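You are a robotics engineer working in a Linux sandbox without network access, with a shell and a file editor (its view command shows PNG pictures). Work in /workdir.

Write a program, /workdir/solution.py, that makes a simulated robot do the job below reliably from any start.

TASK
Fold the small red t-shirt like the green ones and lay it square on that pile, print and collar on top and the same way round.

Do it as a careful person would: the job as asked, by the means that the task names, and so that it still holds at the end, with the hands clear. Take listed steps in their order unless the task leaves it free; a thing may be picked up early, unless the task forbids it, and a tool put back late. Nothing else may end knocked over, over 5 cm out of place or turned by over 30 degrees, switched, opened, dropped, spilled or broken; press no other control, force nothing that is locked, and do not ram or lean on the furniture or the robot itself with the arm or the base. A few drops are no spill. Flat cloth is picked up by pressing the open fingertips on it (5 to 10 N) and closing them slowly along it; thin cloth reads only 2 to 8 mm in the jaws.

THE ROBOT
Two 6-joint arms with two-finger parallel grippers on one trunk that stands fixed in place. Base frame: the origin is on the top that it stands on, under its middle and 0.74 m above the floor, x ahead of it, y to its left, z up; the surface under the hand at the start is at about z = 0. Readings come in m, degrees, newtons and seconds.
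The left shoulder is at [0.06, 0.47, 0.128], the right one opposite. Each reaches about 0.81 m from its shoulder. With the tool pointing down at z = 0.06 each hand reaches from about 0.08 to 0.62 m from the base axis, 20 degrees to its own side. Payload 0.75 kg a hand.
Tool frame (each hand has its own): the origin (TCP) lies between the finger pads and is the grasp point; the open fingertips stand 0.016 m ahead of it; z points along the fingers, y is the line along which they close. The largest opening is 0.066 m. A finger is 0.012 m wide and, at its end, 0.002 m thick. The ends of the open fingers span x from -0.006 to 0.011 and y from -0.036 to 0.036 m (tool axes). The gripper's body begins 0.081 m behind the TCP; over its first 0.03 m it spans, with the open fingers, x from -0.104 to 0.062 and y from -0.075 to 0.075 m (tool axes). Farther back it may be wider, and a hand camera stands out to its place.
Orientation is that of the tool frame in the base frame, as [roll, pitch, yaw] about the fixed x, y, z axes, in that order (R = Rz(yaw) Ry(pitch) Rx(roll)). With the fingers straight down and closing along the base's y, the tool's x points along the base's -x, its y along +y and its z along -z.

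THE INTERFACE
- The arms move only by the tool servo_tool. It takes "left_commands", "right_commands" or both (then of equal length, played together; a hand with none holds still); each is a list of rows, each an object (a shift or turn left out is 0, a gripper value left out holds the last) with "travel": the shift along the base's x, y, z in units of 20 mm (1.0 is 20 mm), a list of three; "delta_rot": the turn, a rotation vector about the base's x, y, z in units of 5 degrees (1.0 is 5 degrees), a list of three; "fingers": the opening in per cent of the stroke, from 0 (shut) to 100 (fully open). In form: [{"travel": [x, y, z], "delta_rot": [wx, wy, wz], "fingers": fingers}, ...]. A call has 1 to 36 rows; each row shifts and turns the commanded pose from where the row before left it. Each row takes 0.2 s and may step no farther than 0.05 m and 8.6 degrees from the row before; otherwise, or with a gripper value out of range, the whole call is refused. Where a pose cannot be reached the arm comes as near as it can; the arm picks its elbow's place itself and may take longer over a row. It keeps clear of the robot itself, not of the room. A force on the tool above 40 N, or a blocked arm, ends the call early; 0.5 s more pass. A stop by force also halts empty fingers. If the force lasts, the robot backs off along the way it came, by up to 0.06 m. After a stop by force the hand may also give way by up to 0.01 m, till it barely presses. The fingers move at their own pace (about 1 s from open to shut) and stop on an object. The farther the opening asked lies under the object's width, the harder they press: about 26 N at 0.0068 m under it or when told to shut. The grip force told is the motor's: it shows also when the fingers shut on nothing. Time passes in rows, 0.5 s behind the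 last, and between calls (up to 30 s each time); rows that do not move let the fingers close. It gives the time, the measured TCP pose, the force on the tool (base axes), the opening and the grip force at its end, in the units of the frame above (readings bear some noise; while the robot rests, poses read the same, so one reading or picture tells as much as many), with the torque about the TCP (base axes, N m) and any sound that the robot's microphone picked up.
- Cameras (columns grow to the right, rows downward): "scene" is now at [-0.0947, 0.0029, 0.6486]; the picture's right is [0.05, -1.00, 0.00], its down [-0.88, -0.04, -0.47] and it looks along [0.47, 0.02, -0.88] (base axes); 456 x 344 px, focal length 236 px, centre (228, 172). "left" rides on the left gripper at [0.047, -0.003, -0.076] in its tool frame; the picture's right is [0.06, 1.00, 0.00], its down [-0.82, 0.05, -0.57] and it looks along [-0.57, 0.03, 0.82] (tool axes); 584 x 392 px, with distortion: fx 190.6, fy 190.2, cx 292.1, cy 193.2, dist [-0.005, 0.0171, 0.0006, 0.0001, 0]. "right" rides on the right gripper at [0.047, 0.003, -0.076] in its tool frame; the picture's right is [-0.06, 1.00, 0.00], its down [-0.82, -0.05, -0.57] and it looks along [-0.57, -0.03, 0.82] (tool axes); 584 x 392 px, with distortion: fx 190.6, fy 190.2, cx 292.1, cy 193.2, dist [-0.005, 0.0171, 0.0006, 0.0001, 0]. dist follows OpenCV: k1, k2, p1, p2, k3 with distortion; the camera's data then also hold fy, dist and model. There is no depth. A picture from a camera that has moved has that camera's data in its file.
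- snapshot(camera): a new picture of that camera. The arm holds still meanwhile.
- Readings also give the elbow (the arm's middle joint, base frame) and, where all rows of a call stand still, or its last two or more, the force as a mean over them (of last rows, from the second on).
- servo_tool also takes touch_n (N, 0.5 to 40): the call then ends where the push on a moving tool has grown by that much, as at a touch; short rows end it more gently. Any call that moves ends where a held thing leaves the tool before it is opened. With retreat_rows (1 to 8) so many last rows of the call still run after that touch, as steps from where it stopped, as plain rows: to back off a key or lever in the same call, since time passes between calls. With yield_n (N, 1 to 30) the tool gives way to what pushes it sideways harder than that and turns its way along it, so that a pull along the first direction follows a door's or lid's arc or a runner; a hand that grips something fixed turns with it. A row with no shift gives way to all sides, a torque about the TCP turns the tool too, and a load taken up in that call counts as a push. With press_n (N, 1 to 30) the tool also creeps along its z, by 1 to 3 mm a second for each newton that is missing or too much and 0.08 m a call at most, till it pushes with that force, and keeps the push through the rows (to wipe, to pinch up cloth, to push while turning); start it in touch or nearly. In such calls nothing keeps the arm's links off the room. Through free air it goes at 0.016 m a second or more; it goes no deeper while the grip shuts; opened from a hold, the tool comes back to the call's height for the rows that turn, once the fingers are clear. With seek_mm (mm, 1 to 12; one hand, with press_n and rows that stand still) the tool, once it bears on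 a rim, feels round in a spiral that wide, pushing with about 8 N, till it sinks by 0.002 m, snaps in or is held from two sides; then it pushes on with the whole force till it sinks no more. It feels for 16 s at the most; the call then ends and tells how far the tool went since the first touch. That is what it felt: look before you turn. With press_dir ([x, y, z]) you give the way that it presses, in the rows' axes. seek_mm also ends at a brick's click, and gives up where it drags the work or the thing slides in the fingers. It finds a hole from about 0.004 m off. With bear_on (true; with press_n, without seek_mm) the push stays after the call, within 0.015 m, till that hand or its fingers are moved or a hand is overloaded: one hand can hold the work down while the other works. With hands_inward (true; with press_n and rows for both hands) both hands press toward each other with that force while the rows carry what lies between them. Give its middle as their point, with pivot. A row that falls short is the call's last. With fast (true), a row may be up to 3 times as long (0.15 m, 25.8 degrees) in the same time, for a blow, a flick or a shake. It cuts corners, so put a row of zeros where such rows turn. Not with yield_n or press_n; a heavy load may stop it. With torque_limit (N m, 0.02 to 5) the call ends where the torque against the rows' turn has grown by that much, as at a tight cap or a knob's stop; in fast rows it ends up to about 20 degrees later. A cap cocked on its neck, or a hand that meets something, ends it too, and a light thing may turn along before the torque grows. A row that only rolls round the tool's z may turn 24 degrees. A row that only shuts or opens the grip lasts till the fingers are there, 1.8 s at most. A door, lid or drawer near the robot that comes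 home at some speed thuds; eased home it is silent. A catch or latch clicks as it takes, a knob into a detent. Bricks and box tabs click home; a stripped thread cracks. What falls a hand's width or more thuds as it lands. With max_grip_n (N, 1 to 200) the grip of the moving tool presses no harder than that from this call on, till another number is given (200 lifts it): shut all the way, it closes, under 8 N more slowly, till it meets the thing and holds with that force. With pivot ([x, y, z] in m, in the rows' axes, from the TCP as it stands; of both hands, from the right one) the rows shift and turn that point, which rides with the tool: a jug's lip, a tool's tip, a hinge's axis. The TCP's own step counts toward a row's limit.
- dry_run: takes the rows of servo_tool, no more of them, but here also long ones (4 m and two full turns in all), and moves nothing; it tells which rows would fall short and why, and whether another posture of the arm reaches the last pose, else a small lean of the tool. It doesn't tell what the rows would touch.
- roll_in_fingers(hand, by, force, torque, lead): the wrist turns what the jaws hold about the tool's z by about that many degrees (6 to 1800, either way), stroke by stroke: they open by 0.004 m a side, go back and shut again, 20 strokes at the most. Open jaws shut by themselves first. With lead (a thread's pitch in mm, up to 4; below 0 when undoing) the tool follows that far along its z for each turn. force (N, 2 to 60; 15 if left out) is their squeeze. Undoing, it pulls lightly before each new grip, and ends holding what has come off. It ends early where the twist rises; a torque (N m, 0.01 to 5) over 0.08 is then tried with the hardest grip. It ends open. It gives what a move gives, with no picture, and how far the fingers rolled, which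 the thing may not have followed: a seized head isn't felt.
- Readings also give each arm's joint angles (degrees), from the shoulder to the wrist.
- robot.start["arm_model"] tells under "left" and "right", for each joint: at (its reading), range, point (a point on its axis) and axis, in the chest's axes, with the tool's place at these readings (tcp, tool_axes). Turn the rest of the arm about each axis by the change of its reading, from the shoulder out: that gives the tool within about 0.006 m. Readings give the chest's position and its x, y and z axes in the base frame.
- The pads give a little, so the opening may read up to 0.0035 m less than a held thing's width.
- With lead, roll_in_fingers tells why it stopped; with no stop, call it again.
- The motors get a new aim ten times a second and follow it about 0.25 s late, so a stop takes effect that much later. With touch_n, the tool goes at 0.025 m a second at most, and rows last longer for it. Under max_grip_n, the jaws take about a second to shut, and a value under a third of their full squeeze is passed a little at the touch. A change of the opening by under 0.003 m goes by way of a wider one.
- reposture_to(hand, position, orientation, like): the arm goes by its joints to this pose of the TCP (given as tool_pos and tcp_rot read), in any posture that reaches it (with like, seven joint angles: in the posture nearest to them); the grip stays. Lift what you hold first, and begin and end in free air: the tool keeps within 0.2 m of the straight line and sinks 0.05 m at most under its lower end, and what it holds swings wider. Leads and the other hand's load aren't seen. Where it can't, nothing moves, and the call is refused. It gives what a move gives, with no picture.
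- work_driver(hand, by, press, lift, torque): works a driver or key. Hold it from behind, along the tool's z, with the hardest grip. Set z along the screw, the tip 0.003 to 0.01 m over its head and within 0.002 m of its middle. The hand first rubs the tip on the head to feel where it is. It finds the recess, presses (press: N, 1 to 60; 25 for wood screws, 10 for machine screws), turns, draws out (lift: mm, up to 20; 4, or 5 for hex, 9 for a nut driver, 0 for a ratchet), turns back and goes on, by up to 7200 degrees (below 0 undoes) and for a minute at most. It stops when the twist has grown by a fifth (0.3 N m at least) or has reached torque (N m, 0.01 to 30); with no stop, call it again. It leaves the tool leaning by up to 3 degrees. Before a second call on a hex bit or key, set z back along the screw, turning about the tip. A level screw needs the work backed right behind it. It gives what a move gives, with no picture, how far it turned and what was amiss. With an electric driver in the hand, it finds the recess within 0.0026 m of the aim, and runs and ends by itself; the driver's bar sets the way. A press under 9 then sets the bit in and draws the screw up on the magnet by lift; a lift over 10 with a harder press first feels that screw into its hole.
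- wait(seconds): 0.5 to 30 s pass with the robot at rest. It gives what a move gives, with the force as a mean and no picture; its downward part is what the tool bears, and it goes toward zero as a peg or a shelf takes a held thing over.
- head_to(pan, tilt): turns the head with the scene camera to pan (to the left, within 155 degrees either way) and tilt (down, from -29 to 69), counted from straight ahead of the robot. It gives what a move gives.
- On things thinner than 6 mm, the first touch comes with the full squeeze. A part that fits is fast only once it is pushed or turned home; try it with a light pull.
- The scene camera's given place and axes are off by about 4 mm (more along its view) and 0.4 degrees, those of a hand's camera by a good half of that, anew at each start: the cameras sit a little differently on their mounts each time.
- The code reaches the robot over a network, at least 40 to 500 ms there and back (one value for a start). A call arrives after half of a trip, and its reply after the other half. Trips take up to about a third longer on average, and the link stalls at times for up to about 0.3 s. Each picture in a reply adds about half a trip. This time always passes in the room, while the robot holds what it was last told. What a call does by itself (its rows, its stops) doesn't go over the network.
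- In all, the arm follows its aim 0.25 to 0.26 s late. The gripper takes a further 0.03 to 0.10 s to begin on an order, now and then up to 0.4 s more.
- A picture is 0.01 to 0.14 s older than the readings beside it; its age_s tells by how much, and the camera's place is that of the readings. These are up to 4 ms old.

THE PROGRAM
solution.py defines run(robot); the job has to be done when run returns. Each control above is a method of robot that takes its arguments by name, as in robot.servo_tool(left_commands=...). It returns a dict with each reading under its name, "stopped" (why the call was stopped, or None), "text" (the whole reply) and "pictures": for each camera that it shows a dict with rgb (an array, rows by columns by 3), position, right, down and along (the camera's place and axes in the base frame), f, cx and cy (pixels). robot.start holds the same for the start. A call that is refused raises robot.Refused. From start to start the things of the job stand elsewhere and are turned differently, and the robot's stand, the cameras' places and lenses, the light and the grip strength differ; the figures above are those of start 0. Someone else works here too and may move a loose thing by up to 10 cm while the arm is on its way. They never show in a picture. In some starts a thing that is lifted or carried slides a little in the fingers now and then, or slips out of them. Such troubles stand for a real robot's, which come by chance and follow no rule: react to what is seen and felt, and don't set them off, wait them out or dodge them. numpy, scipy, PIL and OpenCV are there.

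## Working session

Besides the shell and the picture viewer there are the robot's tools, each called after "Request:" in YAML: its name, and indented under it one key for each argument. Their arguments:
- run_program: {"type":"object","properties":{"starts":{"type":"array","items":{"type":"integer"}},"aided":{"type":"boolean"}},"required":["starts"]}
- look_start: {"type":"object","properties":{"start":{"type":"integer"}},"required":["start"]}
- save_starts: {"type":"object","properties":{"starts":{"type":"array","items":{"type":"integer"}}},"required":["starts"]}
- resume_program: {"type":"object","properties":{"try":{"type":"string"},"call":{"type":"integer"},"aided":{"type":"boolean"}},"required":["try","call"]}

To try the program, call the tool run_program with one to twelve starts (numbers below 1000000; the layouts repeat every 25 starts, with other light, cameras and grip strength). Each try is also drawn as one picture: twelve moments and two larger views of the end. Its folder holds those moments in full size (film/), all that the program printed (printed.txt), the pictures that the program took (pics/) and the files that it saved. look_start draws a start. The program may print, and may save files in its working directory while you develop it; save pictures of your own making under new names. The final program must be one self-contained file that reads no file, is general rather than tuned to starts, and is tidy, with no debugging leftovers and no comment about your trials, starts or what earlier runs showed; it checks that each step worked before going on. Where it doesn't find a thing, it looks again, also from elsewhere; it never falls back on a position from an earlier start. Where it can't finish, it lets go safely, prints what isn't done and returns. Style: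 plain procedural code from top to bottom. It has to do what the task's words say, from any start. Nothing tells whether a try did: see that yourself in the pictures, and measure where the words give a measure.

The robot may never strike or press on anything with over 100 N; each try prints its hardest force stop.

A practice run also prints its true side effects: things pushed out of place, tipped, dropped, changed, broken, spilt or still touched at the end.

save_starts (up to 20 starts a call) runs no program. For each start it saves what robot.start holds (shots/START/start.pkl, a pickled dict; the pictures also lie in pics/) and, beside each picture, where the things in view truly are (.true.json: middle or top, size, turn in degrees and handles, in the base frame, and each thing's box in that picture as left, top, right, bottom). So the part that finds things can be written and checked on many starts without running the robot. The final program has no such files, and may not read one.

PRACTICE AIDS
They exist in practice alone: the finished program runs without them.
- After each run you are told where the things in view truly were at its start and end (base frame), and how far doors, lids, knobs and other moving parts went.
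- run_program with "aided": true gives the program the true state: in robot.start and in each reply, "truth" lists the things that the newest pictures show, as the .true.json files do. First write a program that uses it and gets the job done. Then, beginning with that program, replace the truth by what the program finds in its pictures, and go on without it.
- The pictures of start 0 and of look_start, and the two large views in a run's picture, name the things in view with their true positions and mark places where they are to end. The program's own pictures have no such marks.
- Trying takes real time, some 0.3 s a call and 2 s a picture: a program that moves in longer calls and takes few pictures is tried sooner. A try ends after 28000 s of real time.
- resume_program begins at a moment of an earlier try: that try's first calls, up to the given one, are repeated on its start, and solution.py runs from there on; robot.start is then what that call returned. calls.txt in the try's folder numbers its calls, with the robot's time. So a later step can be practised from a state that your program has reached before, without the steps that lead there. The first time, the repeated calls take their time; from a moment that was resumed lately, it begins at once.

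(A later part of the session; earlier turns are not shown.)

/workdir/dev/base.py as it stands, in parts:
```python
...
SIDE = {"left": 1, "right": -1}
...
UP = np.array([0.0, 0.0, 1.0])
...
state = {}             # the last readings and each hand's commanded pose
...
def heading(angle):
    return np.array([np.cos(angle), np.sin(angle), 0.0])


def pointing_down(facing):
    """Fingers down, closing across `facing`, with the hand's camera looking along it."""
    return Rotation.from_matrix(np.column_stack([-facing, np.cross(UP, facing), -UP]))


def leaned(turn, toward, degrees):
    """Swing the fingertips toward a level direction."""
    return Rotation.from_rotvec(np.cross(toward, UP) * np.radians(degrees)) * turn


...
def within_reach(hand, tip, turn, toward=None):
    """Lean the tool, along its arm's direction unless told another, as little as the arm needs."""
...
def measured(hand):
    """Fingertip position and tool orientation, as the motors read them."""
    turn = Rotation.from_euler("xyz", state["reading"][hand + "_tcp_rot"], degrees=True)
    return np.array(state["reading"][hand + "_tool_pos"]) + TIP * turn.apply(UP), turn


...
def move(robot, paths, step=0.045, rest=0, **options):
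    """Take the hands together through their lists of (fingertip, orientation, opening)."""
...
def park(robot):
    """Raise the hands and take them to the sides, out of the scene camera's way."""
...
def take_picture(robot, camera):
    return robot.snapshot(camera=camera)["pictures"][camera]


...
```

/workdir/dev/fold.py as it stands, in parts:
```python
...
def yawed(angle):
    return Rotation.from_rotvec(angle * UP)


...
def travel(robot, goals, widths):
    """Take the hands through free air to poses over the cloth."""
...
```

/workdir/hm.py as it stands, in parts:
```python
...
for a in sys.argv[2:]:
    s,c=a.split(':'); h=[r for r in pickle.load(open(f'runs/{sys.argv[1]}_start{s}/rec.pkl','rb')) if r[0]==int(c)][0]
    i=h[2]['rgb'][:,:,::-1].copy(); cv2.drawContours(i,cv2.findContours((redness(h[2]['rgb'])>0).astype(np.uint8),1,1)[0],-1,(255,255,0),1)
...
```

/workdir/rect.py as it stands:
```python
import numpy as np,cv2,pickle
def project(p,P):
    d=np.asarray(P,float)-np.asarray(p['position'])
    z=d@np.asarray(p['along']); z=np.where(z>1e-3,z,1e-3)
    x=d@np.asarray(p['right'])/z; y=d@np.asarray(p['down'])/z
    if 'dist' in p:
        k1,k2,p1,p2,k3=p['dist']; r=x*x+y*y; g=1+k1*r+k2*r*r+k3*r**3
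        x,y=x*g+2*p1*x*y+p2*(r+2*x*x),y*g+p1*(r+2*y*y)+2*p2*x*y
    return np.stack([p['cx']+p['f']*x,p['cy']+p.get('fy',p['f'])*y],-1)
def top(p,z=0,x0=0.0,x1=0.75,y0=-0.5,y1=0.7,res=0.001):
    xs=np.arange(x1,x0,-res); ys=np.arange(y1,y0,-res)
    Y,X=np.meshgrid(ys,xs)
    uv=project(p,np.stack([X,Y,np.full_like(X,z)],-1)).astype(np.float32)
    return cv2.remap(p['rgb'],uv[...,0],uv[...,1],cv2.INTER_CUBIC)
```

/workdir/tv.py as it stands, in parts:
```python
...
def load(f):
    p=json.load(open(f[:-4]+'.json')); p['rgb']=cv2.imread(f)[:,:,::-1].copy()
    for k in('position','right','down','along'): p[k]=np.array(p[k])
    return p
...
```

View /workdir/pics/m.png

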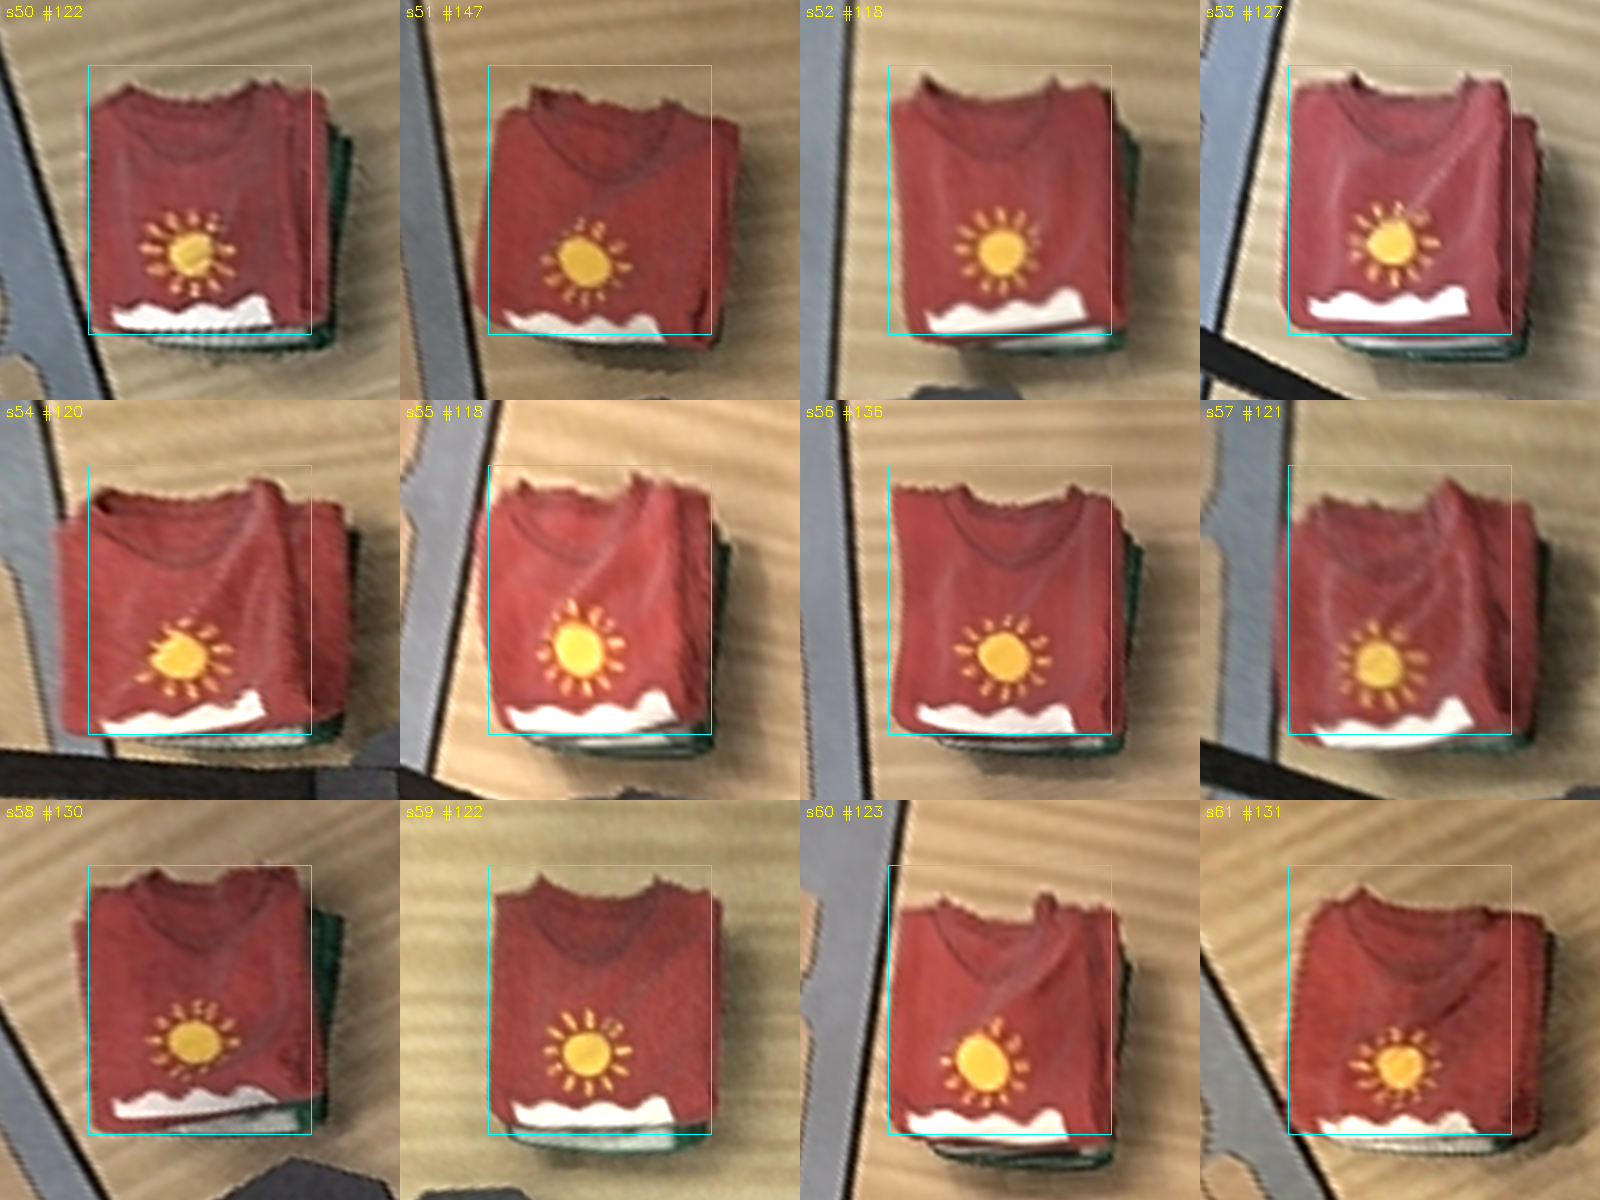

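```bash
cd /workdir && cat zv.py rv.py ec.py; python3 ev.py 015 all | cut -c1-90; python3 - <<'E'
import pickle
R=pickle.load(open('runs/015_start50/rec.pkl','rb'))
for t in R[-2][4]:
    if 'red' in t['name'] or 'green' in t['name']: print(t)
E
```

```text
# zoom on fingertips: zv.py cols run start:calls
import sys,pickle,cv2,numpy as np
n=int(sys.argv[1]); run=sys.argv[2]; ims=[]; W=1600//n
for a in sys.argv[3:]:
    if a.startswith('run='): run=a[4:]; continue
    s,cs=a.split(':'); R=pickle.load(open(f'runs/{run}_start{s}/rec.pkl','rb'))
    for c in cs.split(','):
        for r in R:
            if r[0]==int(c):
                i=cv2.resize(r[2]['rgb'][85:235,192:392,::-1],(W,W*3//4),interpolation=cv2.INTER_CUBIC)
                i=(255*(i/255)**0.75).astype(np.uint8)
                cv2.putText(i,f's{s} #{r[0]} {r[1]}',(5,16),0,0.5,(255,0,0),1); ims.append(i)
while len(ims)%n: ims.append(ims[0]*0)
cv2.imwrite('/workdir/pics/m.png',np.vstack([np.hstack(ims[i:i+n]) for i in range(0,len(ims),n)]))
# rv.py cols run start:call,call ... [box=x0,x1,y0,y1,z]; 'p' = parked scene pictures, 'h' = hand pictures
import sys,pickle,cv2,numpy as np
from rect import *
n=int(sys.argv[1]); run=sys.argv[2]; box=[0.05,0.68,-0.32,0.38,0.004]; ims=[]; W=1600//n; crop=None
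for a in sys.argv[3:]:
    if a.startswith('box='): box=[float(x) for x in a[4:].split(',')]; continue
    if a.startswith('crop='): crop=[int(x) for x in a[5:].split(',')]; continue
    if a.startswith('run='): run=a[4:]; continue
    s,cs=a.split(':'); R=pickle.load(open(f'runs/{run}_start{s}/rec.pkl','rb'))
    sel=[]
    for c in cs.split(','):
        if c[0]=='p': 
            q=[r for r in R if r[1]=='scene' and r[3]['left_tool_pos'][2]>0.27 and r[3]['right_tool_pos'][2]>0.27]
            sel+=q if c=='p' else [q[int(c[1:])]] if -len(q)<=int(c[1:])<len(q) else [None]
        elif c[0]=='-': sel.append(R[int(c)])
        else: sel+=[r for r in R if r[0]==int(c)]
    for r in sel:
        H=int(W*(box[1]-box[0])/(box[3]-box[2]))
        if r is None: ims.append(np.zeros((H,W,3),np.uint8)); continue
        if r[1]=='scene' and crop: i=r[2]['rgb'][crop[2]:crop[3],crop[0]:crop[1]]
        elif r[1]=='scene': i=top(r[2],box[4],*box[:4],res=(box[3]-box[2])/W)
        else: 
            w=min(292,int(196*W/H)); i=r[2]['rgb'][:,292-w:292+w]
        i=cv2.resize(np.clip(i[:,:,::-1]*1.25,0,255).astype(np.uint8),(W,H),interpolation=cv2.INTER_CUBIC)
        cv2.putText(i,f's{s} #{r[0]} {r[1]}',(5,16),0,0.5,(0,255,255),1); ims.append(i)
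while len(ims)%n: ims.append(ims[0]*0)
cv2.imwrite('/workdir/pics/m.png',np.vstack([np.hstack(ims[i:i+n]) for i in range(0,len(ims),n)]))
# ec.py RUN idx,idx [starts]: scene call numbers around the last end fold (negative indices)
import sys,glob
o=[]
for d in sorted(glob.glob(f'runs/{sys.argv[1]}_start*'),key=lambda s:int(s.split('start')[-1])):
    s=d.split('start')[-1]
    if len(sys.argv)>3 and s not in sys.argv[3:]: continue
    L=open(d+'/log.txt').read().split('\n'); ii=[i for i,l in enumerate(L) if l.startswith('STRIP')]
    if len(ii)<2: continue
    cs=[l.split()[0][1:] for l in L[ii[-2]-1:ii[-1]] if 'snapshot' in l and 'scene' in l]
    o.append(s+':'+','.join(cs[int(i)] for i in sys.argv[2].split(',')))
print(*o)
s50 #79  ang  -4.3 L 195 W 187/202 skew   0 neck 195,  8 hem 192, -8 top 34 z 11
s50 #92  ang -15.8 L 196 W 185/203 skew  -1 neck 197,  7 hem 192, -6 top 32 z 11
s50 #122 ang -16.8 L 199 W 182/197 skew   0 neck 197, 10 hem 197, -8 top 72 z 52 | dang  0
s51 #105 ang   1.1 L 202 W 186/190 skew   2 neck 204, 12 hem 196,  3 top 37 z 13
s51 #118 ang -12.0 L 202 W 184/188 skew  -2 neck 204, 12 hem 196,  3 top 36 z 12
s51 #147 ang -15.3 L 205 W 177/181 skew   0 neck 197, 14 hem 197, -2 top 76 z 53 | dang -6
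s52 #76  ang   5.2 L 194 W 186/195 skew  -3 neck 204,  6 hem 192, -7 top 42 z 12
s52 #88  ang   3.8 L 195 W 184/195 skew  -3 neck 206,  6 hem 193, -7 top 41 z 11
s52 #118 ang   7.9 L 199 W 178/198 skew   2 neck 206,  6 hem 196, -5 top 77 z 52 | dang  4
s53 #85  ang  -0.4 L 203 W 189/184 skew   2 neck 212, -4 hem 186,  3 top 32 z 12
s53 #97  ang  13.0 L 204 W 187/182 skew   3 neck 212, -5 hem 187,  3 top 32 z 11
s53 #127 ang   9.7 L 197 W 182/199 skew  -4 neck 212,  3 hem 190, -4 top 71 z 52 | dang -3
s54 #76  ang  -2.6 L 186 W 208/213 skew  -9 neck 199,  4 hem 187, -3 top 41 z 12
s54 #88  ang -11.6 L 186 W 207/216 skew -12 neck 200,  5 hem 187, -3 top 39 z 11
s54 #120 ang -11.9 L 193 W 204/211 skew -21 neck 195, 17 hem 191,-15 top 81 z 52 | dang -0
   GREEN MOVED [-0.002  0.002  0.   ] 1.0
s55 #76  ang  -3.8 L 197 W 163/177 skew  -8 neck 202, -7 hem 194, -5 top 35 z 14
s55 #88  ang  10.5 L 198 W 162/177 skew  -7 neck 202, -6 hem 194, -6 top 34 z 13
s55 #118 ang  11.8 L 205 W 157/174 skew -11 neck 198, 12 hem 199,-17 top 75 z 54 | dang  0
s56 #94  ang  -5.8 L 192 W 185/185 skew   7 neck 199, -3 hem 185, 13 top 37 z 13
s56 #106 ang  -6.5 L 195 W 183/183 skew   2 neck 200, -2 hem 186, 13 top 36 z 12
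s56 #136 ang  -4.5 L 197 W 178/178 skew   4 neck 203, -4 hem 191, 11 top 76 z 53 | dang -0
s57 #79  ang  -3.4 L 196 W 186/199 skew  -8 neck 205,  4 hem 196, -4 top 45 z 13
s57 #91  ang   3.8 L 197 W 185/202 skew  -6 neck 206,  5 hem 197, -5 top 44 z 12
s57 #121 ang   3.7 L 202 W 179/200 skew -11 neck 198, 14 hem 201,-16 top 83 z 53 | dang  0
s58 #76  ang   3.3 L 189 W 184/201 skew   2 neck 197,-39 hem 192, 35 top 46 z 13
s58 #88  ang -17.9 L 190 W 185/199 skew   2 neck 197,-39 hem 191, 35 top 46 z 12
s58 #99  ang -25.0 L 192 W 184/198 skew   4 neck 198,-40 hem 193, 36 top 46 z 12
s58 #130 ang -19.4 L 194 W 179/199 skew   3 neck 197,-33 hem 194, 31 top 89 z 53 | dang  9
   GREEN MOVED [-0.001  0.003  0.   ] 1.0
s59 #80  ang   3.9 L 185 W 191/209 skew -12 neck 195, -4 hem 186, 13 top 36 z 12
s59 #93  ang   1.0 L 192 W 190/195 skew  -6 neck 196,-12 hem 188, 13 top 36 z 12
s59 #122 ang  -0.6 L 195 W 186/196 skew  -2 neck 191, -3 hem 192,  3 top 75 z 52 | dang  3
   GREEN MOVED [-0.01   0.013  0.   ] -2.0
s60 #80  ang   4.7 L 196 W 176/190 skew   7 neck 190,-14 hem 196, 10 top 48 z 13
s60 #93  ang  -5.8 L 197 W 175/191 skew   9 neck 193,-12 hem 196,  9 top 45 z 12
s60 #123 ang   6.7 L 198 W 179/190 skew   6 neck 190,  1 hem 197, -4 top 77 z 53 | dang -1
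s61 #78  ang   5.2 L 194 W 186/198 skew  -7 neck 193,-10 hem 193, 17 top 44 z 13
s61 #91  ang -17.7 L 195 W 186/195 skew  -6 neck 195,-11 hem 194, 16 top 41 z 12
s61 #101 ang -24.9 L 195 W 186/195 skew  -5 neck 194,-12 hem 193, 17 top 41 z 12
s61 #131 ang -30.1 L 198 W 180/193 skew  -6 neck 190, -5 hem 195, 10 top 77 z 52 | dang  0
   GREEN MOVED [-0.003  0.013  0.   ] -3.0
{'name': 'small red t-shirt', 'centre': [0.406, 0.43, 0.052], 'corners': [[0.289, 0.369, 0.063], [0.478, 0.304, 0.045], [0.533, 0.493, 0.035], [0.342, 0.543, 0.06]], 'top_z': 0.072, 'own_corners': [[0.52, 0.445, 0.052], [0.489, 0.356, 0.054], [0.436, 0.468, 0.054], [0.418, 0.37, 0.051]], 'lies_open': 0.28, 'neck': [0.507, 0.408, 0.049]}
{'name': 'folded green t-shirt', 'centre': [0.413, 0.425, 0.031], 'size': [0.189, 0.229, 0.021], 'yaw': -107.0, 'tilt': 0, 'foot_top_z': [0.021, 0.042]}
{'name': 'folded green t-shirt', 'centre': [0.423, 0.425, 0.01], 'size': [0.189, 0.229, 0.021], 'yaw': -110.0, 'tilt': 0, 'foot_top_z': [-0.002, 0.022]}
```

```bash
cd /workdir && python3 rv.py 6 015 box=0.34,0.64,-0.15,0.15,0.02 $(python3 ec.py 015 -2,-1)
```

```text
(no output)
```

View /workdir/pics/m.png

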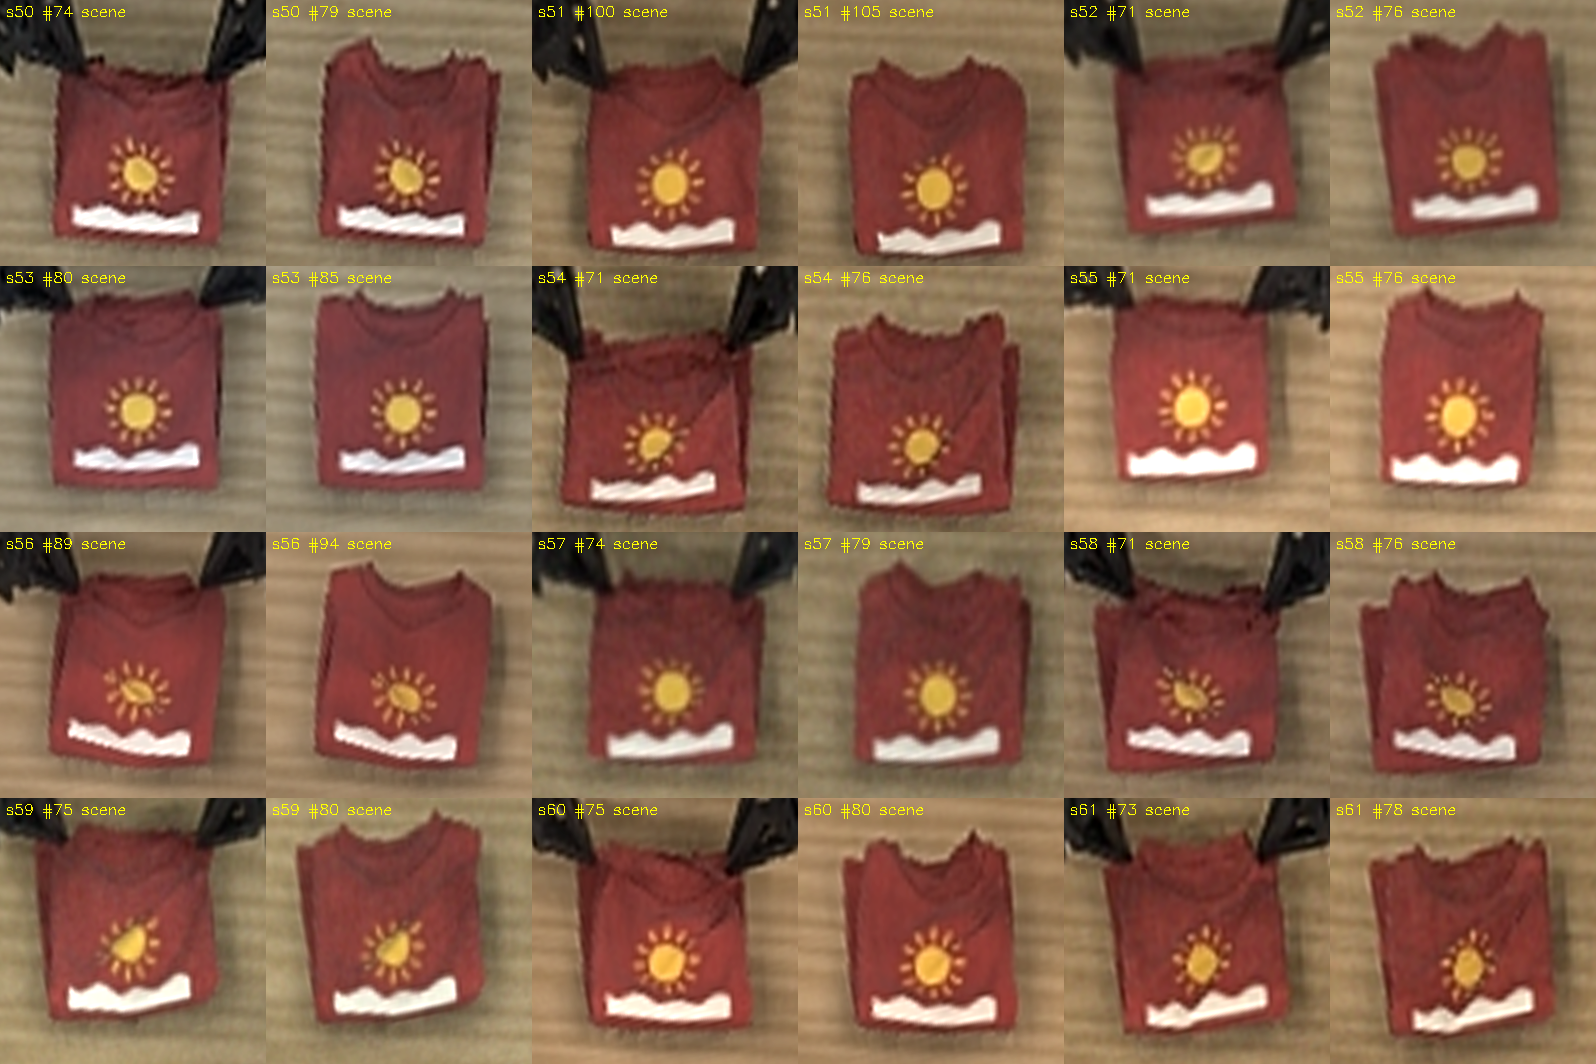

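```bash
cd /workdir && cat em.py; python3 em.py 015; python3 eg.py 015; python3 rv.py 6 015 box=0.11,0.61,-0.15,0.15,0.006 $(python3 ec.py 015 0)
```

```text
import sys,re,glob,pickle,numpy as np,cv2,os
os.chdir('/tmp'); sys.path.insert(0,'/workdir')
import solution as S
from solution import *
os.chdir('/workdir'); S.log=lambda *a:None
A=[]
for run in sys.argv[1:]:
 for d in sorted(glob.glob(f'runs/{run}_start*'),key=lambda s:int(s.split('start')[-1])):
    L=open(d+'/log.txt').read().split('\n'); R={r[0]:r for r in pickle.load(open(d+'/rec.pkl','rb'))}
    ii=[i for i,l in enumerate(L) if l.startswith('STRIP')]
    if len(ii)<2: continue
    r=R[int(L[ii[1]-1].split()[0][1:])]; p=red_patch(r[2],0.005); s=rectangle(p,heading(np.pi)); n=[t for t in r[4] if 'red' in t['name']][0]['neck'] if r[4] else s['middle']
    w=[1e3*(edge_along(p,s['middle']+u*s['along'],s['across'])-edge_along(p,s['middle']+u*s['along'],-s['across']))@s['across'] for u in (-0.19,-0.1,0,0.1,0.17)]
    A.append([1e3*float(re.findall(r"width': ([\d.]+)",[l for l in L if l.startswith('PILE')][0])[0])]+w+[1e3*(n-s['middle'])@s['across']])
A=np.array(A); print(A.T.round().astype(int)); print(A.mean(0).round(1),A.std(0).round(1))
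[[185 177 177 182 183 177 175 180 180 178 172 176]
 [192 183 184 189 194 172 179 186 194 186 189 187]
 [191 187 187 189 198 171 183 187 194 185 189 185]
 [183 185 184 183 198 165 180 183 183 183 181 182]
 [181 189 185 179 199 169 179 181 181 183 178 183]
 [178 189 183 178 196 167 179 181 179 183 170 183]
 [ -1  -4 -14   8   7   8   4   5   6  -8  -3  -4]]
[178.5 186.2 187.2 182.5 182.2 180.5   0.4] [3.5 6.1 6.3 6.9 6.8 7.3 6.7]
s50 W 171/189 neck0 -431  -5 hem | -4   2 |-20  -2 |-11  -3 | -8  -4  neck |-36  -3 z26 | -5   3 z 8
s51 W 179/184 neck0 -428   9 hem | -7  11 |-15   8 | -8   7 | -8  12  neck | -5   0 z27 |  1   9 z 8
s52 W 176/181 neck0 -428   1 hem | -5  -2 |-26  -6 |-21  -7 |-19  -4  neck |-56  -4 z27 | -7   4 z13
s53 W 171/193 neck0 -428  -5 hem | -2   2 | -9   2 | -2   3 | -3   3  neck |  5  -1 z30 | 23   1 z 2
s54 W 185/189 neck0 -423  -8 hem | -3   4 |-22  13 |-16  13 |-15  14  neck |-53   9 z37 | -3  17 z 7
s55 W 157/175 neck0 -431  -3 hem | -5 -11 |-13 -12 |  1 -11 | -5 -21  neck | -4  -3 z25 |  4 -16 z 8
s56 W 177/177 neck0 -418  -8 hem | -4   4 | -4   4 | 10   4 |  9   3  neck | 12  -9 z30 | 22 -11 z10
s57 W 177/186 neck0 -427  -2 hem | -1  -2 |-17  -2 | -8   0 | -7   2  neck |-22   9 z36 |  1   7 z 8
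s58 W 171/192 neck0 -429  -5 hem | -3  -5 |-17  -5 |-10  -6 |-11  -6  neck |-33 -33 z36 | -6 -41 z 9
s59 W 179/188 neck0 -431   9 hem | -6   2 |-17  -1 |  3   0 |  2   4  neck | -5 -13 z32 | 11  -8 z 8
s60 W 158/185 neck0 -430   0 hem | -4  -4 |-16 -10 | -5  -8 | -2  -8  neck |-31  -5 z47 | -8 -17 z 7
s61 W 172/186 neck0 -431   4 hem | -4   5 |-13   2 | -3   8 | -2   7  neck | -2  -5 z27 | -1 -10 z11
```

View /workdir/pics/m.png

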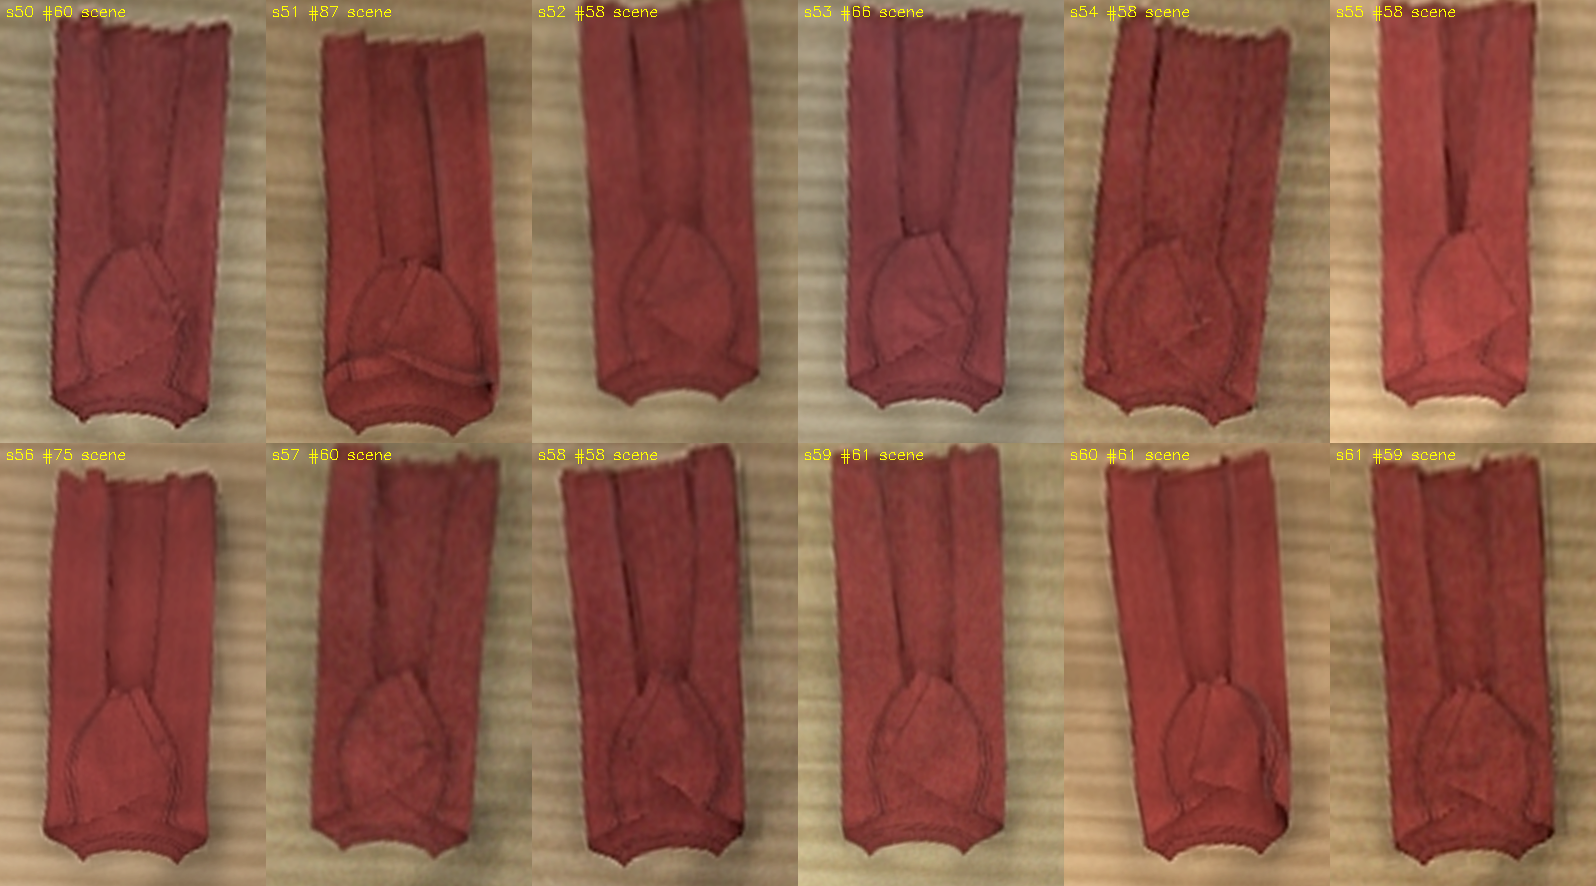

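```bash
cd /workdir && cp dev/fold.py dev/fold_v6.py && cat > dev/t_flip.py <<'E'


def run(robot):
    state["reading"] = robot.start
    state["shoulder"] = {hand: np.add(robot.start["chest position"], robot.start["arm_model"][hand]["point"][1]) for hand in SIDE}
    for hand in SIDE: state[hand] = measured(hand)
    park(robot)
    for x,yaw,lay,spreads in ((0.15,0.35,-8,(0,5,10,15)),(0.15,0.0,-8,(5,10)),(0.36,0.15,8,(5,10)),(0.58,0,20,(10,15))):
      for spread in spreads:
        def pose(hand,half):
            side=SIDE[hand]; out=yawed(-side*yaw).apply(heading(np.pi)); facing=side*np.cross(out,UP)
            tip=np.array([x,side*half,0.06]); turn=leaned(leaned(pointing_down(facing),-facing,spread),out,-abs(lay))
            return tip,within_reach(hand,tip,turn)
        if spread==0: travel(robot,{h:pose(h,0.11) for h in SIDE},dict.fromkeys(SIDE,0.042))
        else: move(robot,{h:[(*pose(h,0.11),None)] for h in SIDE})
        r=robot.dry_run(**{h+'_commands':[{'travel':[0,-s*0.2,0]}]*20 for h,s in SIDE.items()})
        print(x,yaw,spread,state['reading']['left_joint angles'],r['text'][:230].replace('\n',' '))
        if spread==5 and yaw==0.35:
            for c in ('scene','left','right'): take_picture(robot,c)
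def log(*a): pass
E
cat dev/base.py dev/fold.py dev/t_flip.py > solution.py
```

```text
(no output)
```

Request:
run_program:
  starts: [50]
  aided: true

```text
start 50: the program ran to its end; ended at 23 s after 26 calls; force stops 0; side effects: none; picture: runs/016_start50/film.png
truly, at the start (base frame, m): small red t-shirt middle [0.392, -0.041, 0.002], its own corners (two of the hem, then the upper outer ends) [[0.232, -0.277, 0.002], [0.117, 0.035, 0.002], [0.412, 0.236, 0.003], [0.587, -0.238, 0.003]], the middle of its top edge [0.582, 0.029, 0.002], 100% lying open; folded green t-shirt middle [0.414, 0.424, 0.031], turned -108.0 degrees; folded green t-shirt middle [0.423, 0.425, 0.01], turned -110.0 degrees; blue work shorts middle [0.325, -0.528, 0.027], its own corners (two of the hem, then the upper outer ends) [[0.363, -0.485, 0.002], [0.236, -0.49, 0.001], [0.296, -0.487, 0.013], [0.325, -0.439, 0.001]], the middle of its top edge [0.184, -0.504, 0.034], 24% lying open
truly, at the end (base frame, m): small red t-shirt middle [0.392, -0.041, 0.002], its own corners (two of the hem, then the upper outer ends) [[0.232, -0.277, 0.002], [0.117, 0.035, 0.002], [0.412, 0.236, 0.003], [0.587, -0.238, 0.003]], the middle of its top edge [0.582, 0.029, 0.002], 100% lying open; folded green t-shirt middle [0.414, 0.424, 0.031], turned -108.0 degrees; folded green t-shirt middle [0.423, 0.425, 0.01], turned -110.0 degrees
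truly, parts that move: brown sample box right back ear turns from 90 (shut) to 0 (open) degrees: 0 at the start, 0 to 0 on the way, 0 at the end; brown sample box right lid wing turns from 90 (shut) to 0 (open) degrees: 0 at the start, 0 to 0 on the way, 0 at the end; brown sample box right side turns from 90 (shut) to 0 (open) degrees: 0 at the start, 0 to 0 on the way, 0 at the end
0.15 0.35 0 [79.8, 6.5, 0.0, 112.5, -7.9, 57.6, 153.9] every row is in reach
0.15 0.35 5 [78.6, 5.1, 0.0, 116.3, -5.7, 51.7, 151.6] every row is in reach
0.15 0.35 10 [76.9, 2.7, 0.0, 119.9, -2.0, 46.1, 147.2] every row is in reach
0.15 0.35 15 [74.6, 0.7, 0.0, 123.3, 3.5, 40.9, 141.0] every row is in reach
0.15 0.0 5 [80.1, 5.1, 0.0, 115.7, -8.6, 53.8, 174.5] every row is in reach
0.15 0.0 10 [79.5, 3.5, 0.0, 118.8, -7.9, 48.1, 173.5] every row is in reach
0.36 0.15 5 [51.0, 19.5, 0.0, 94.7, -2.1, 57.3, 133.3] every row is in reach
0.36 0.15 10 [49.2, 19.4, 0.0, 96.8, 2.7, 53.3, 128.7] every row is in reach
0.58 0 10 [35.8, 44.7, 0.0, 54.6, -3.4, 60.3, 125.4] left hand would fall short: row 18, 19, 20 (row 18: the arm is stretched; short by 0.006 m and 0.0 degrees; no clear posture reaches the last pose from here; it does with the tool turned by [-2.0, -30.0, 5.0] degrees about the bas
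0.58 0 15 [34.3, 44.5, 0.0, 58.3, 1.5, 55.2, 120.9] every row is in reach
```

```bash
cd /workdir && python3 - <<'E'
s=open('dev/t_flip.py').read()
a=s.index("        r=robot.dry_run"); b=s.index("def log")
s=s[:a]+'''        for half in np.arange(0.075,0.034,-0.005):
            ok=move(robot,{h:[(*pose(h,half),None)] for h in SIDE},step=0.01)
            gap=measured('left')[0][1]-measured('right')[0][1]
            if abs(half-0.065)<1e-3 and spread==10 and yaw==0.35:
                for c in ('scene','left','right'): take_picture(robot,c)
            if not ok or gap>2*half+0.012: break
        r=state['reading']
        print(x,yaw,spread,round(2*half,3),round(gap,3),r['left_contact_force'],r['stopped'],[l[:150] for l in r['text'].split('\\n') if 'short' in l])
'''+s[b:]
s=s.replace("(0.15,0.0,-8,(5,10)),","").replace("(0,5,10,15)","(0,5,10)").replace("(5,10)),(0.58,0,20,(10,15))","(10,)),(0.58,0,20,(15,))")
open('dev/t_flip.py','w').write(s)
E
cat dev/base.py dev/fold.py dev/t_flip.py > solution.py
```

```text
(no output)
```

Request:
run_program:
  starts: [50]
  aided: true

```text
start 50: the program ran to its end; ended at 60 s after 54 calls; force stops 0; side effects: none; picture: runs/017_start50/film.png
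truly, at the start (base frame, m): small red t-shirt middle [0.392, -0.041, 0.002], its own corners (two of the hem, then the upper outer ends) [[0.232, -0.277, 0.002], [0.117, 0.035, 0.002], [0.412, 0.236, 0.003], [0.587, -0.238, 0.003]], the middle of its top edge [0.582, 0.029, 0.002], 100% lying open; folded green t-shirt middle [0.414, 0.424, 0.031], turned -108.0 degrees; folded green t-shirt middle [0.423, 0.425, 0.01], turned -110.0 degrees; blue work shorts middle [0.325, -0.528, 0.027], its own corners (two of the hem, then the upper outer ends) [[0.363, -0.485, 0.002], [0.236, -0.49, 0.001], [0.296, -0.487, 0.013], [0.325, -0.439, 0.001]], the middle of its top edge [0.184, -0.504, 0.034], 24% lying open
truly, at the end (base frame, m): small red t-shirt middle [0.392, -0.041, 0.002], its own corners (two of the hem, then the upper outer ends) [[0.232, -0.277, 0.002], [0.117, 0.035, 0.002], [0.412, 0.236, 0.003], [0.587, -0.238, 0.003]], the middle of its top edge [0.582, 0.029, 0.002], 100% lying open; folded green t-shirt middle [0.414, 0.424, 0.031], turned -108.0 degrees; folded green t-shirt middle [0.423, 0.425, 0.01], turned -110.0 degrees
truly, parts that move: brown sample box right back ear turns from 90 (shut) to 0 (open) degrees: 0 at the start, 0 to 0 on the way, 0 at the end; brown sample box right lid wing turns from 90 (shut) to 0 (open) degrees: 0 at the start, 0 to 0 on the way, 0 at the end; brown sample box right side turns from 90 (shut) to 0 (open) degrees: 0 at the start, 0 to 0 on the way, 0 at the end
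0.15 0.35 0 0.09 0.108 [-1.2, 12.7, -0.3] None []
0.15 0.35 5 0.07 0.093 [-1.1, 16.6, -1.3] None []
0.15 0.35 10 0.07 0.08 [-1.5, 4.5, -0.8] None []
0.36 0.15 10 0.07 0.084 [-3.3, 8.8, -1.7] None []
0.58 0 15 0.07 0.076 [0.2, -1.1, 1.7] None []
```

```bash
cd /workdir && ls runs/017_start50/pics | head -20; python3 - <<'E'
import cv2,glob,numpy as np
f=sorted(glob.glob('runs/017_start50/pics/*.png'))[-3:]
cv2.imwrite('pics/m.png',np.hstack([cv2.resize(cv2.imread(x),(520,370)) for x in f]))
E
cat eg.py pl.py
```

```text
000_left.json
000_left.png
000_right.json
000_right.png
000_scene.json
000_scene.png
031_scene.json
031_scene.png
032_left.json
032_left.png
033_right.json
033_right.png
# eg.py RUN: true motion of hem and neck through the end fold, in the strip's frame (x along toward the hem, y left)
import sys,re,glob,pickle,numpy as np
def red(r): return [t for t in r[4] if 'red' in t['name']][0]
for d in sorted(glob.glob(f'runs/{sys.argv[1]}_start*'),key=lambda s:int(s.split('start')[-1])):
    L=open(d+'/log.txt').read().split('\n'); R={r[0]:r for r in pickle.load(open(d+'/rec.pkl','rb'))}
    ii=[i for i,l in enumerate(L) if l.startswith('STRIP')]
    if len(ii)<2: continue
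    B=L[ii[-2]-1:ii[-1]]
    cs=[int(l.split()[0][1:]) for l in B if 'snapshot' in l and 'scene' in l]
    r=red(R[cs[0]]); C=np.array(r['corners'])[:,:2]; o=np.argsort(C[:,0]); far=C[o[2:]].mean(0); near=C[o[:2]].mean(0)
    a=(far-near)/np.linalg.norm(far-near); c=np.array([-a[1],a[0]])
    s='s%-2s W %3.0f/%3.0f'%(d.split('start')[-1],1e3*np.ptp(C[o[:2]]@c),1e3*np.ptp(C[o[2:]]@c))
    s+=' neck0 %4.0f %3.0f hem'%tuple(1e3*np.array([(r['neck'][:2]-far)@a,(r['neck'][:2]-far)@c]))
    for k in cs:
        q=red(R[k]); H=np.array(q['own_corners'])[:2,:2].mean(0)-far
        s+=' |%3.0f %3.0f'%(1e3*H@a,1e3*H@c)
    s+='  neck'
    for k in cs[-2:]:
        q=red(R[k]); H=np.array(q['neck'][:2])-far
        s+=' |%3.0f %3.0f z%2.0f'%(1e3*H@a,1e3*H@c,1e3*q['neck'][2])
    print(s)
# list all pinches of a run with the true (estimated) lean and tilt
import sys,re,glob,pickle,numpy as np
from scipy.spatial.transform import Rotation as Ro
rows=[]
for run in sys.argv[1].split(','):
  for d in sorted(glob.glob(f'runs/{run}_start*'),key=lambda s:int(s.split('start')[-1])):
    L=open(d+'/log.txt').read().split('\n'); R={r[0]:r for r in pickle.load(open(d+'/rec.pkl','rb'))}
    for i,l in enumerate(L):
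        if not l.startswith('PINCH'): continue
        n=len(eval(l[6:l.index(']')+1]))
        sn=[x for x in L[:i] if 'snapshot' in x][-2*n:]
        if any('scene' in x for x in sn): continue
        for a,b in zip(sn[:n],sn[n:]):
            h=a.split()[4]; ra,rb=R[int(a.split()[0][1:])][3],R[int(b.split()[0][1:])][3]
            e=[x for x in L[:i] if x.startswith('hand_error '+h)][-1]; e=[float(v) for v in re.findall(r'-?\d+\.?\d*',e)]
            T=[Ro.from_rotvec(e[3:6],degrees=True)*Ro.from_euler('xyz',r[h+'_tcp_rot'],degrees=True) for r in (ra,rb)]
            p=np.array(ra[h+'_tool_pos'])
            rows.append((p[0],'%s s%s %s,%s %s tip %4d %4d lean %3.0f tilt %4.1f %4.1f Fz %4.1f %4.1f dz %4.1f W %.1f'%(run,d.split('start')[-1],a.split()[0][1:],b.split()[0][1:],h[0],p[0]*1e3,p[1]*1e3,-np.degrees(np.arcsin(T[0].apply([1,0,0])[2])),*[abs(np.degrees(np.arcsin(t.apply([0,1,0])[2])))*np.sign(t.apply([0,1,0])[2]*T[0].apply([0,1,0])[2]) for t in T],ra[h+'_contact_force'][2],rb[h+'_contact_force'][2],1e3*(rb[h+'_tool_pos'][2]-p[2]),rb[h+'_width']*1e3)+l[l.index(']')+1:]))
if len(sys.argv)>2: rows=sorted(r for r in rows if float(sys.argv[2])<r[0]<float(sys.argv[3]))
for r in rows: print(r[1])
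```

View /workdir/pics/m.png

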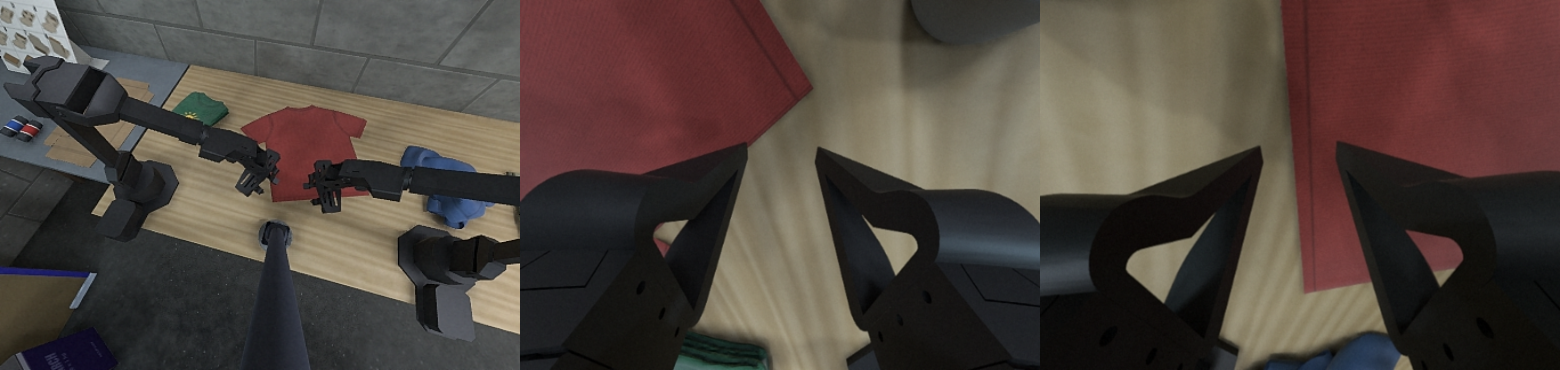

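```bash
cd /workdir && cat > en.py <<'E'
# en.py RUN starts: green shift and hand position (pile frame) at each scene picture of the tow
import sys,pickle,numpy as np
for s in sys.argv[2:]:
    d=f'runs/{sys.argv[1]}_start{s}'; L=open(d+'/log.txt').read().split('\n'); R=pickle.load(open(d+'/rec.pkl','rb'))
    i=[i for i,l in enumerate(L) if l.startswith('held')][0]; c0=int([l for l in L[:i] if l.startswith('#')][-1].split()[0][1:])
    g0=[t for r in R for t in r[4] if 'green' in t['name'] and t['centre'][2]>0.025][0]; y=np.radians(g0['yaw']+90); M=np.array([[np.cos(y),np.sin(y),0],[-np.sin(y),np.cos(y),0],[0,0,1]])
    o='s'+s
    for r in R:
        if r[0]>c0 and r[1]=='scene' and r[3]['left_tool_pos'][2]<0.27:
            g=[t for t in r[4] if 'green' in t['name'] and t['centre'][2]>0.025]
            o+=' |#%d %d,%d,%d g%s'%(r[0],*(1e3*M@(np.array(r[3]['left_tool_pos'])-[*g0['centre'][:2],0.016])),int(1e3*np.linalg.norm(np.subtract(g[0]['centre'],g0['centre']))) if g else '?')
    print(o)
E
python3 en.py 015 50 51 52 53 54 55 56 57 58 59 60 61
```

```text
s50 |#105 117,-77,89 g0 |#107 70,-40,93 g0 |#109 23,-4,94 g0 |#111 -23,30,83 g1 |#113 -69,67,64 g1 |#114 -69,67,64 g1 |#116 -86,77,56 g1
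s51 |#130 116,-92,94 g0 |#132 69,-54,98 g0 |#134 22,-18,100 g0 |#136 -23,16,90 g0 |#138 -71,54,71 g0 |#139 -71,54,71 g0 |#141 -80,61,62 g0
s52 |#101 115,-79,94 g0 |#103 68,-44,97 g0 |#105 21,-9,100 g0 |#107 -25,26,87 g1 |#109 -73,62,71 g1 |#110 -73,62,71 g1 |#112 -89,70,62 g1
s53 |#110 115,-81,120 g0 |#112 68,-45,122 g0 |#114 21,-9,119 g0 |#116 -27,25,95 g1 |#118 -76,59,71 g1 |#119 -76,59,71 g1 |#121 -90,73,62 g1
s54 |#103 117,-71,120 g0 |#105 72,-34,123 g0 |#107 24,1,120 g0 |#109 -22,37,99 g0 |#111 -68,68,69 g2 |#112 -68,68,69 g2 |#114 -93,84,61 g2
s55 |#101 121,-86,117 g0 |#103 72,-50,120 g0 |#105 26,-16,119 g0 |#107 -22,20,96 g0 |#109 -69,55,71 g0 |#110 -69,55,71 g0 |#112 -86,62,62 g0
s56 |#119 126,-89,147 g0 |#121 79,-52,147 g0 |#123 33,-15,124 g0 |#125 -12,20,99 g0 |#127 -61,57,73 g1 |#128 -61,57,73 g1 |#130 -80,68,63 g1
s57 |#104 124,-81,149 g0 |#106 75,-44,149 g0 |#108 28,-12,124 g0 |#110 -18,20,98 g0 |#112 -65,57,74 g0 |#113 -65,57,74 g0 |#115 -91,71,63 g0
s58 |#113 131,-79,149 g0 |#115 83,-42,149 g0 |#117 35,-7,125 g0 |#119 -12,28,99 g3 |#121 -59,64,72 g3 |#122 -59,64,72 g3 |#124 -83,75,61 g3
s59 |#105 119,-81,126 g0 |#107 71,-45,113 g0 |#109 23,-11,98 g0 |#111 -22,23,83 g6 |#113 -71,59,68 g16 |#114 -71,59,68 g16 |#116 -84,72,60 g16
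s60 |#106 118,-90,121 g0 |#108 72,-53,108 g0 |#110 28,-18,93 g0 |#112 -19,20,79 g0 |#114 -65,56,63 g0 |#115 -65,56,63 g0 |#117 -87,70,57 g0
s61 |#114 118,-99,125 g0 |#116 71,-62,111 g0 |#118 24,-26,96 g0 |#120 -23,8,80 g0 |#122 -71,43,63 g8 |#123 -71,43,63 g8 |#125 -87,65,62 g13
```

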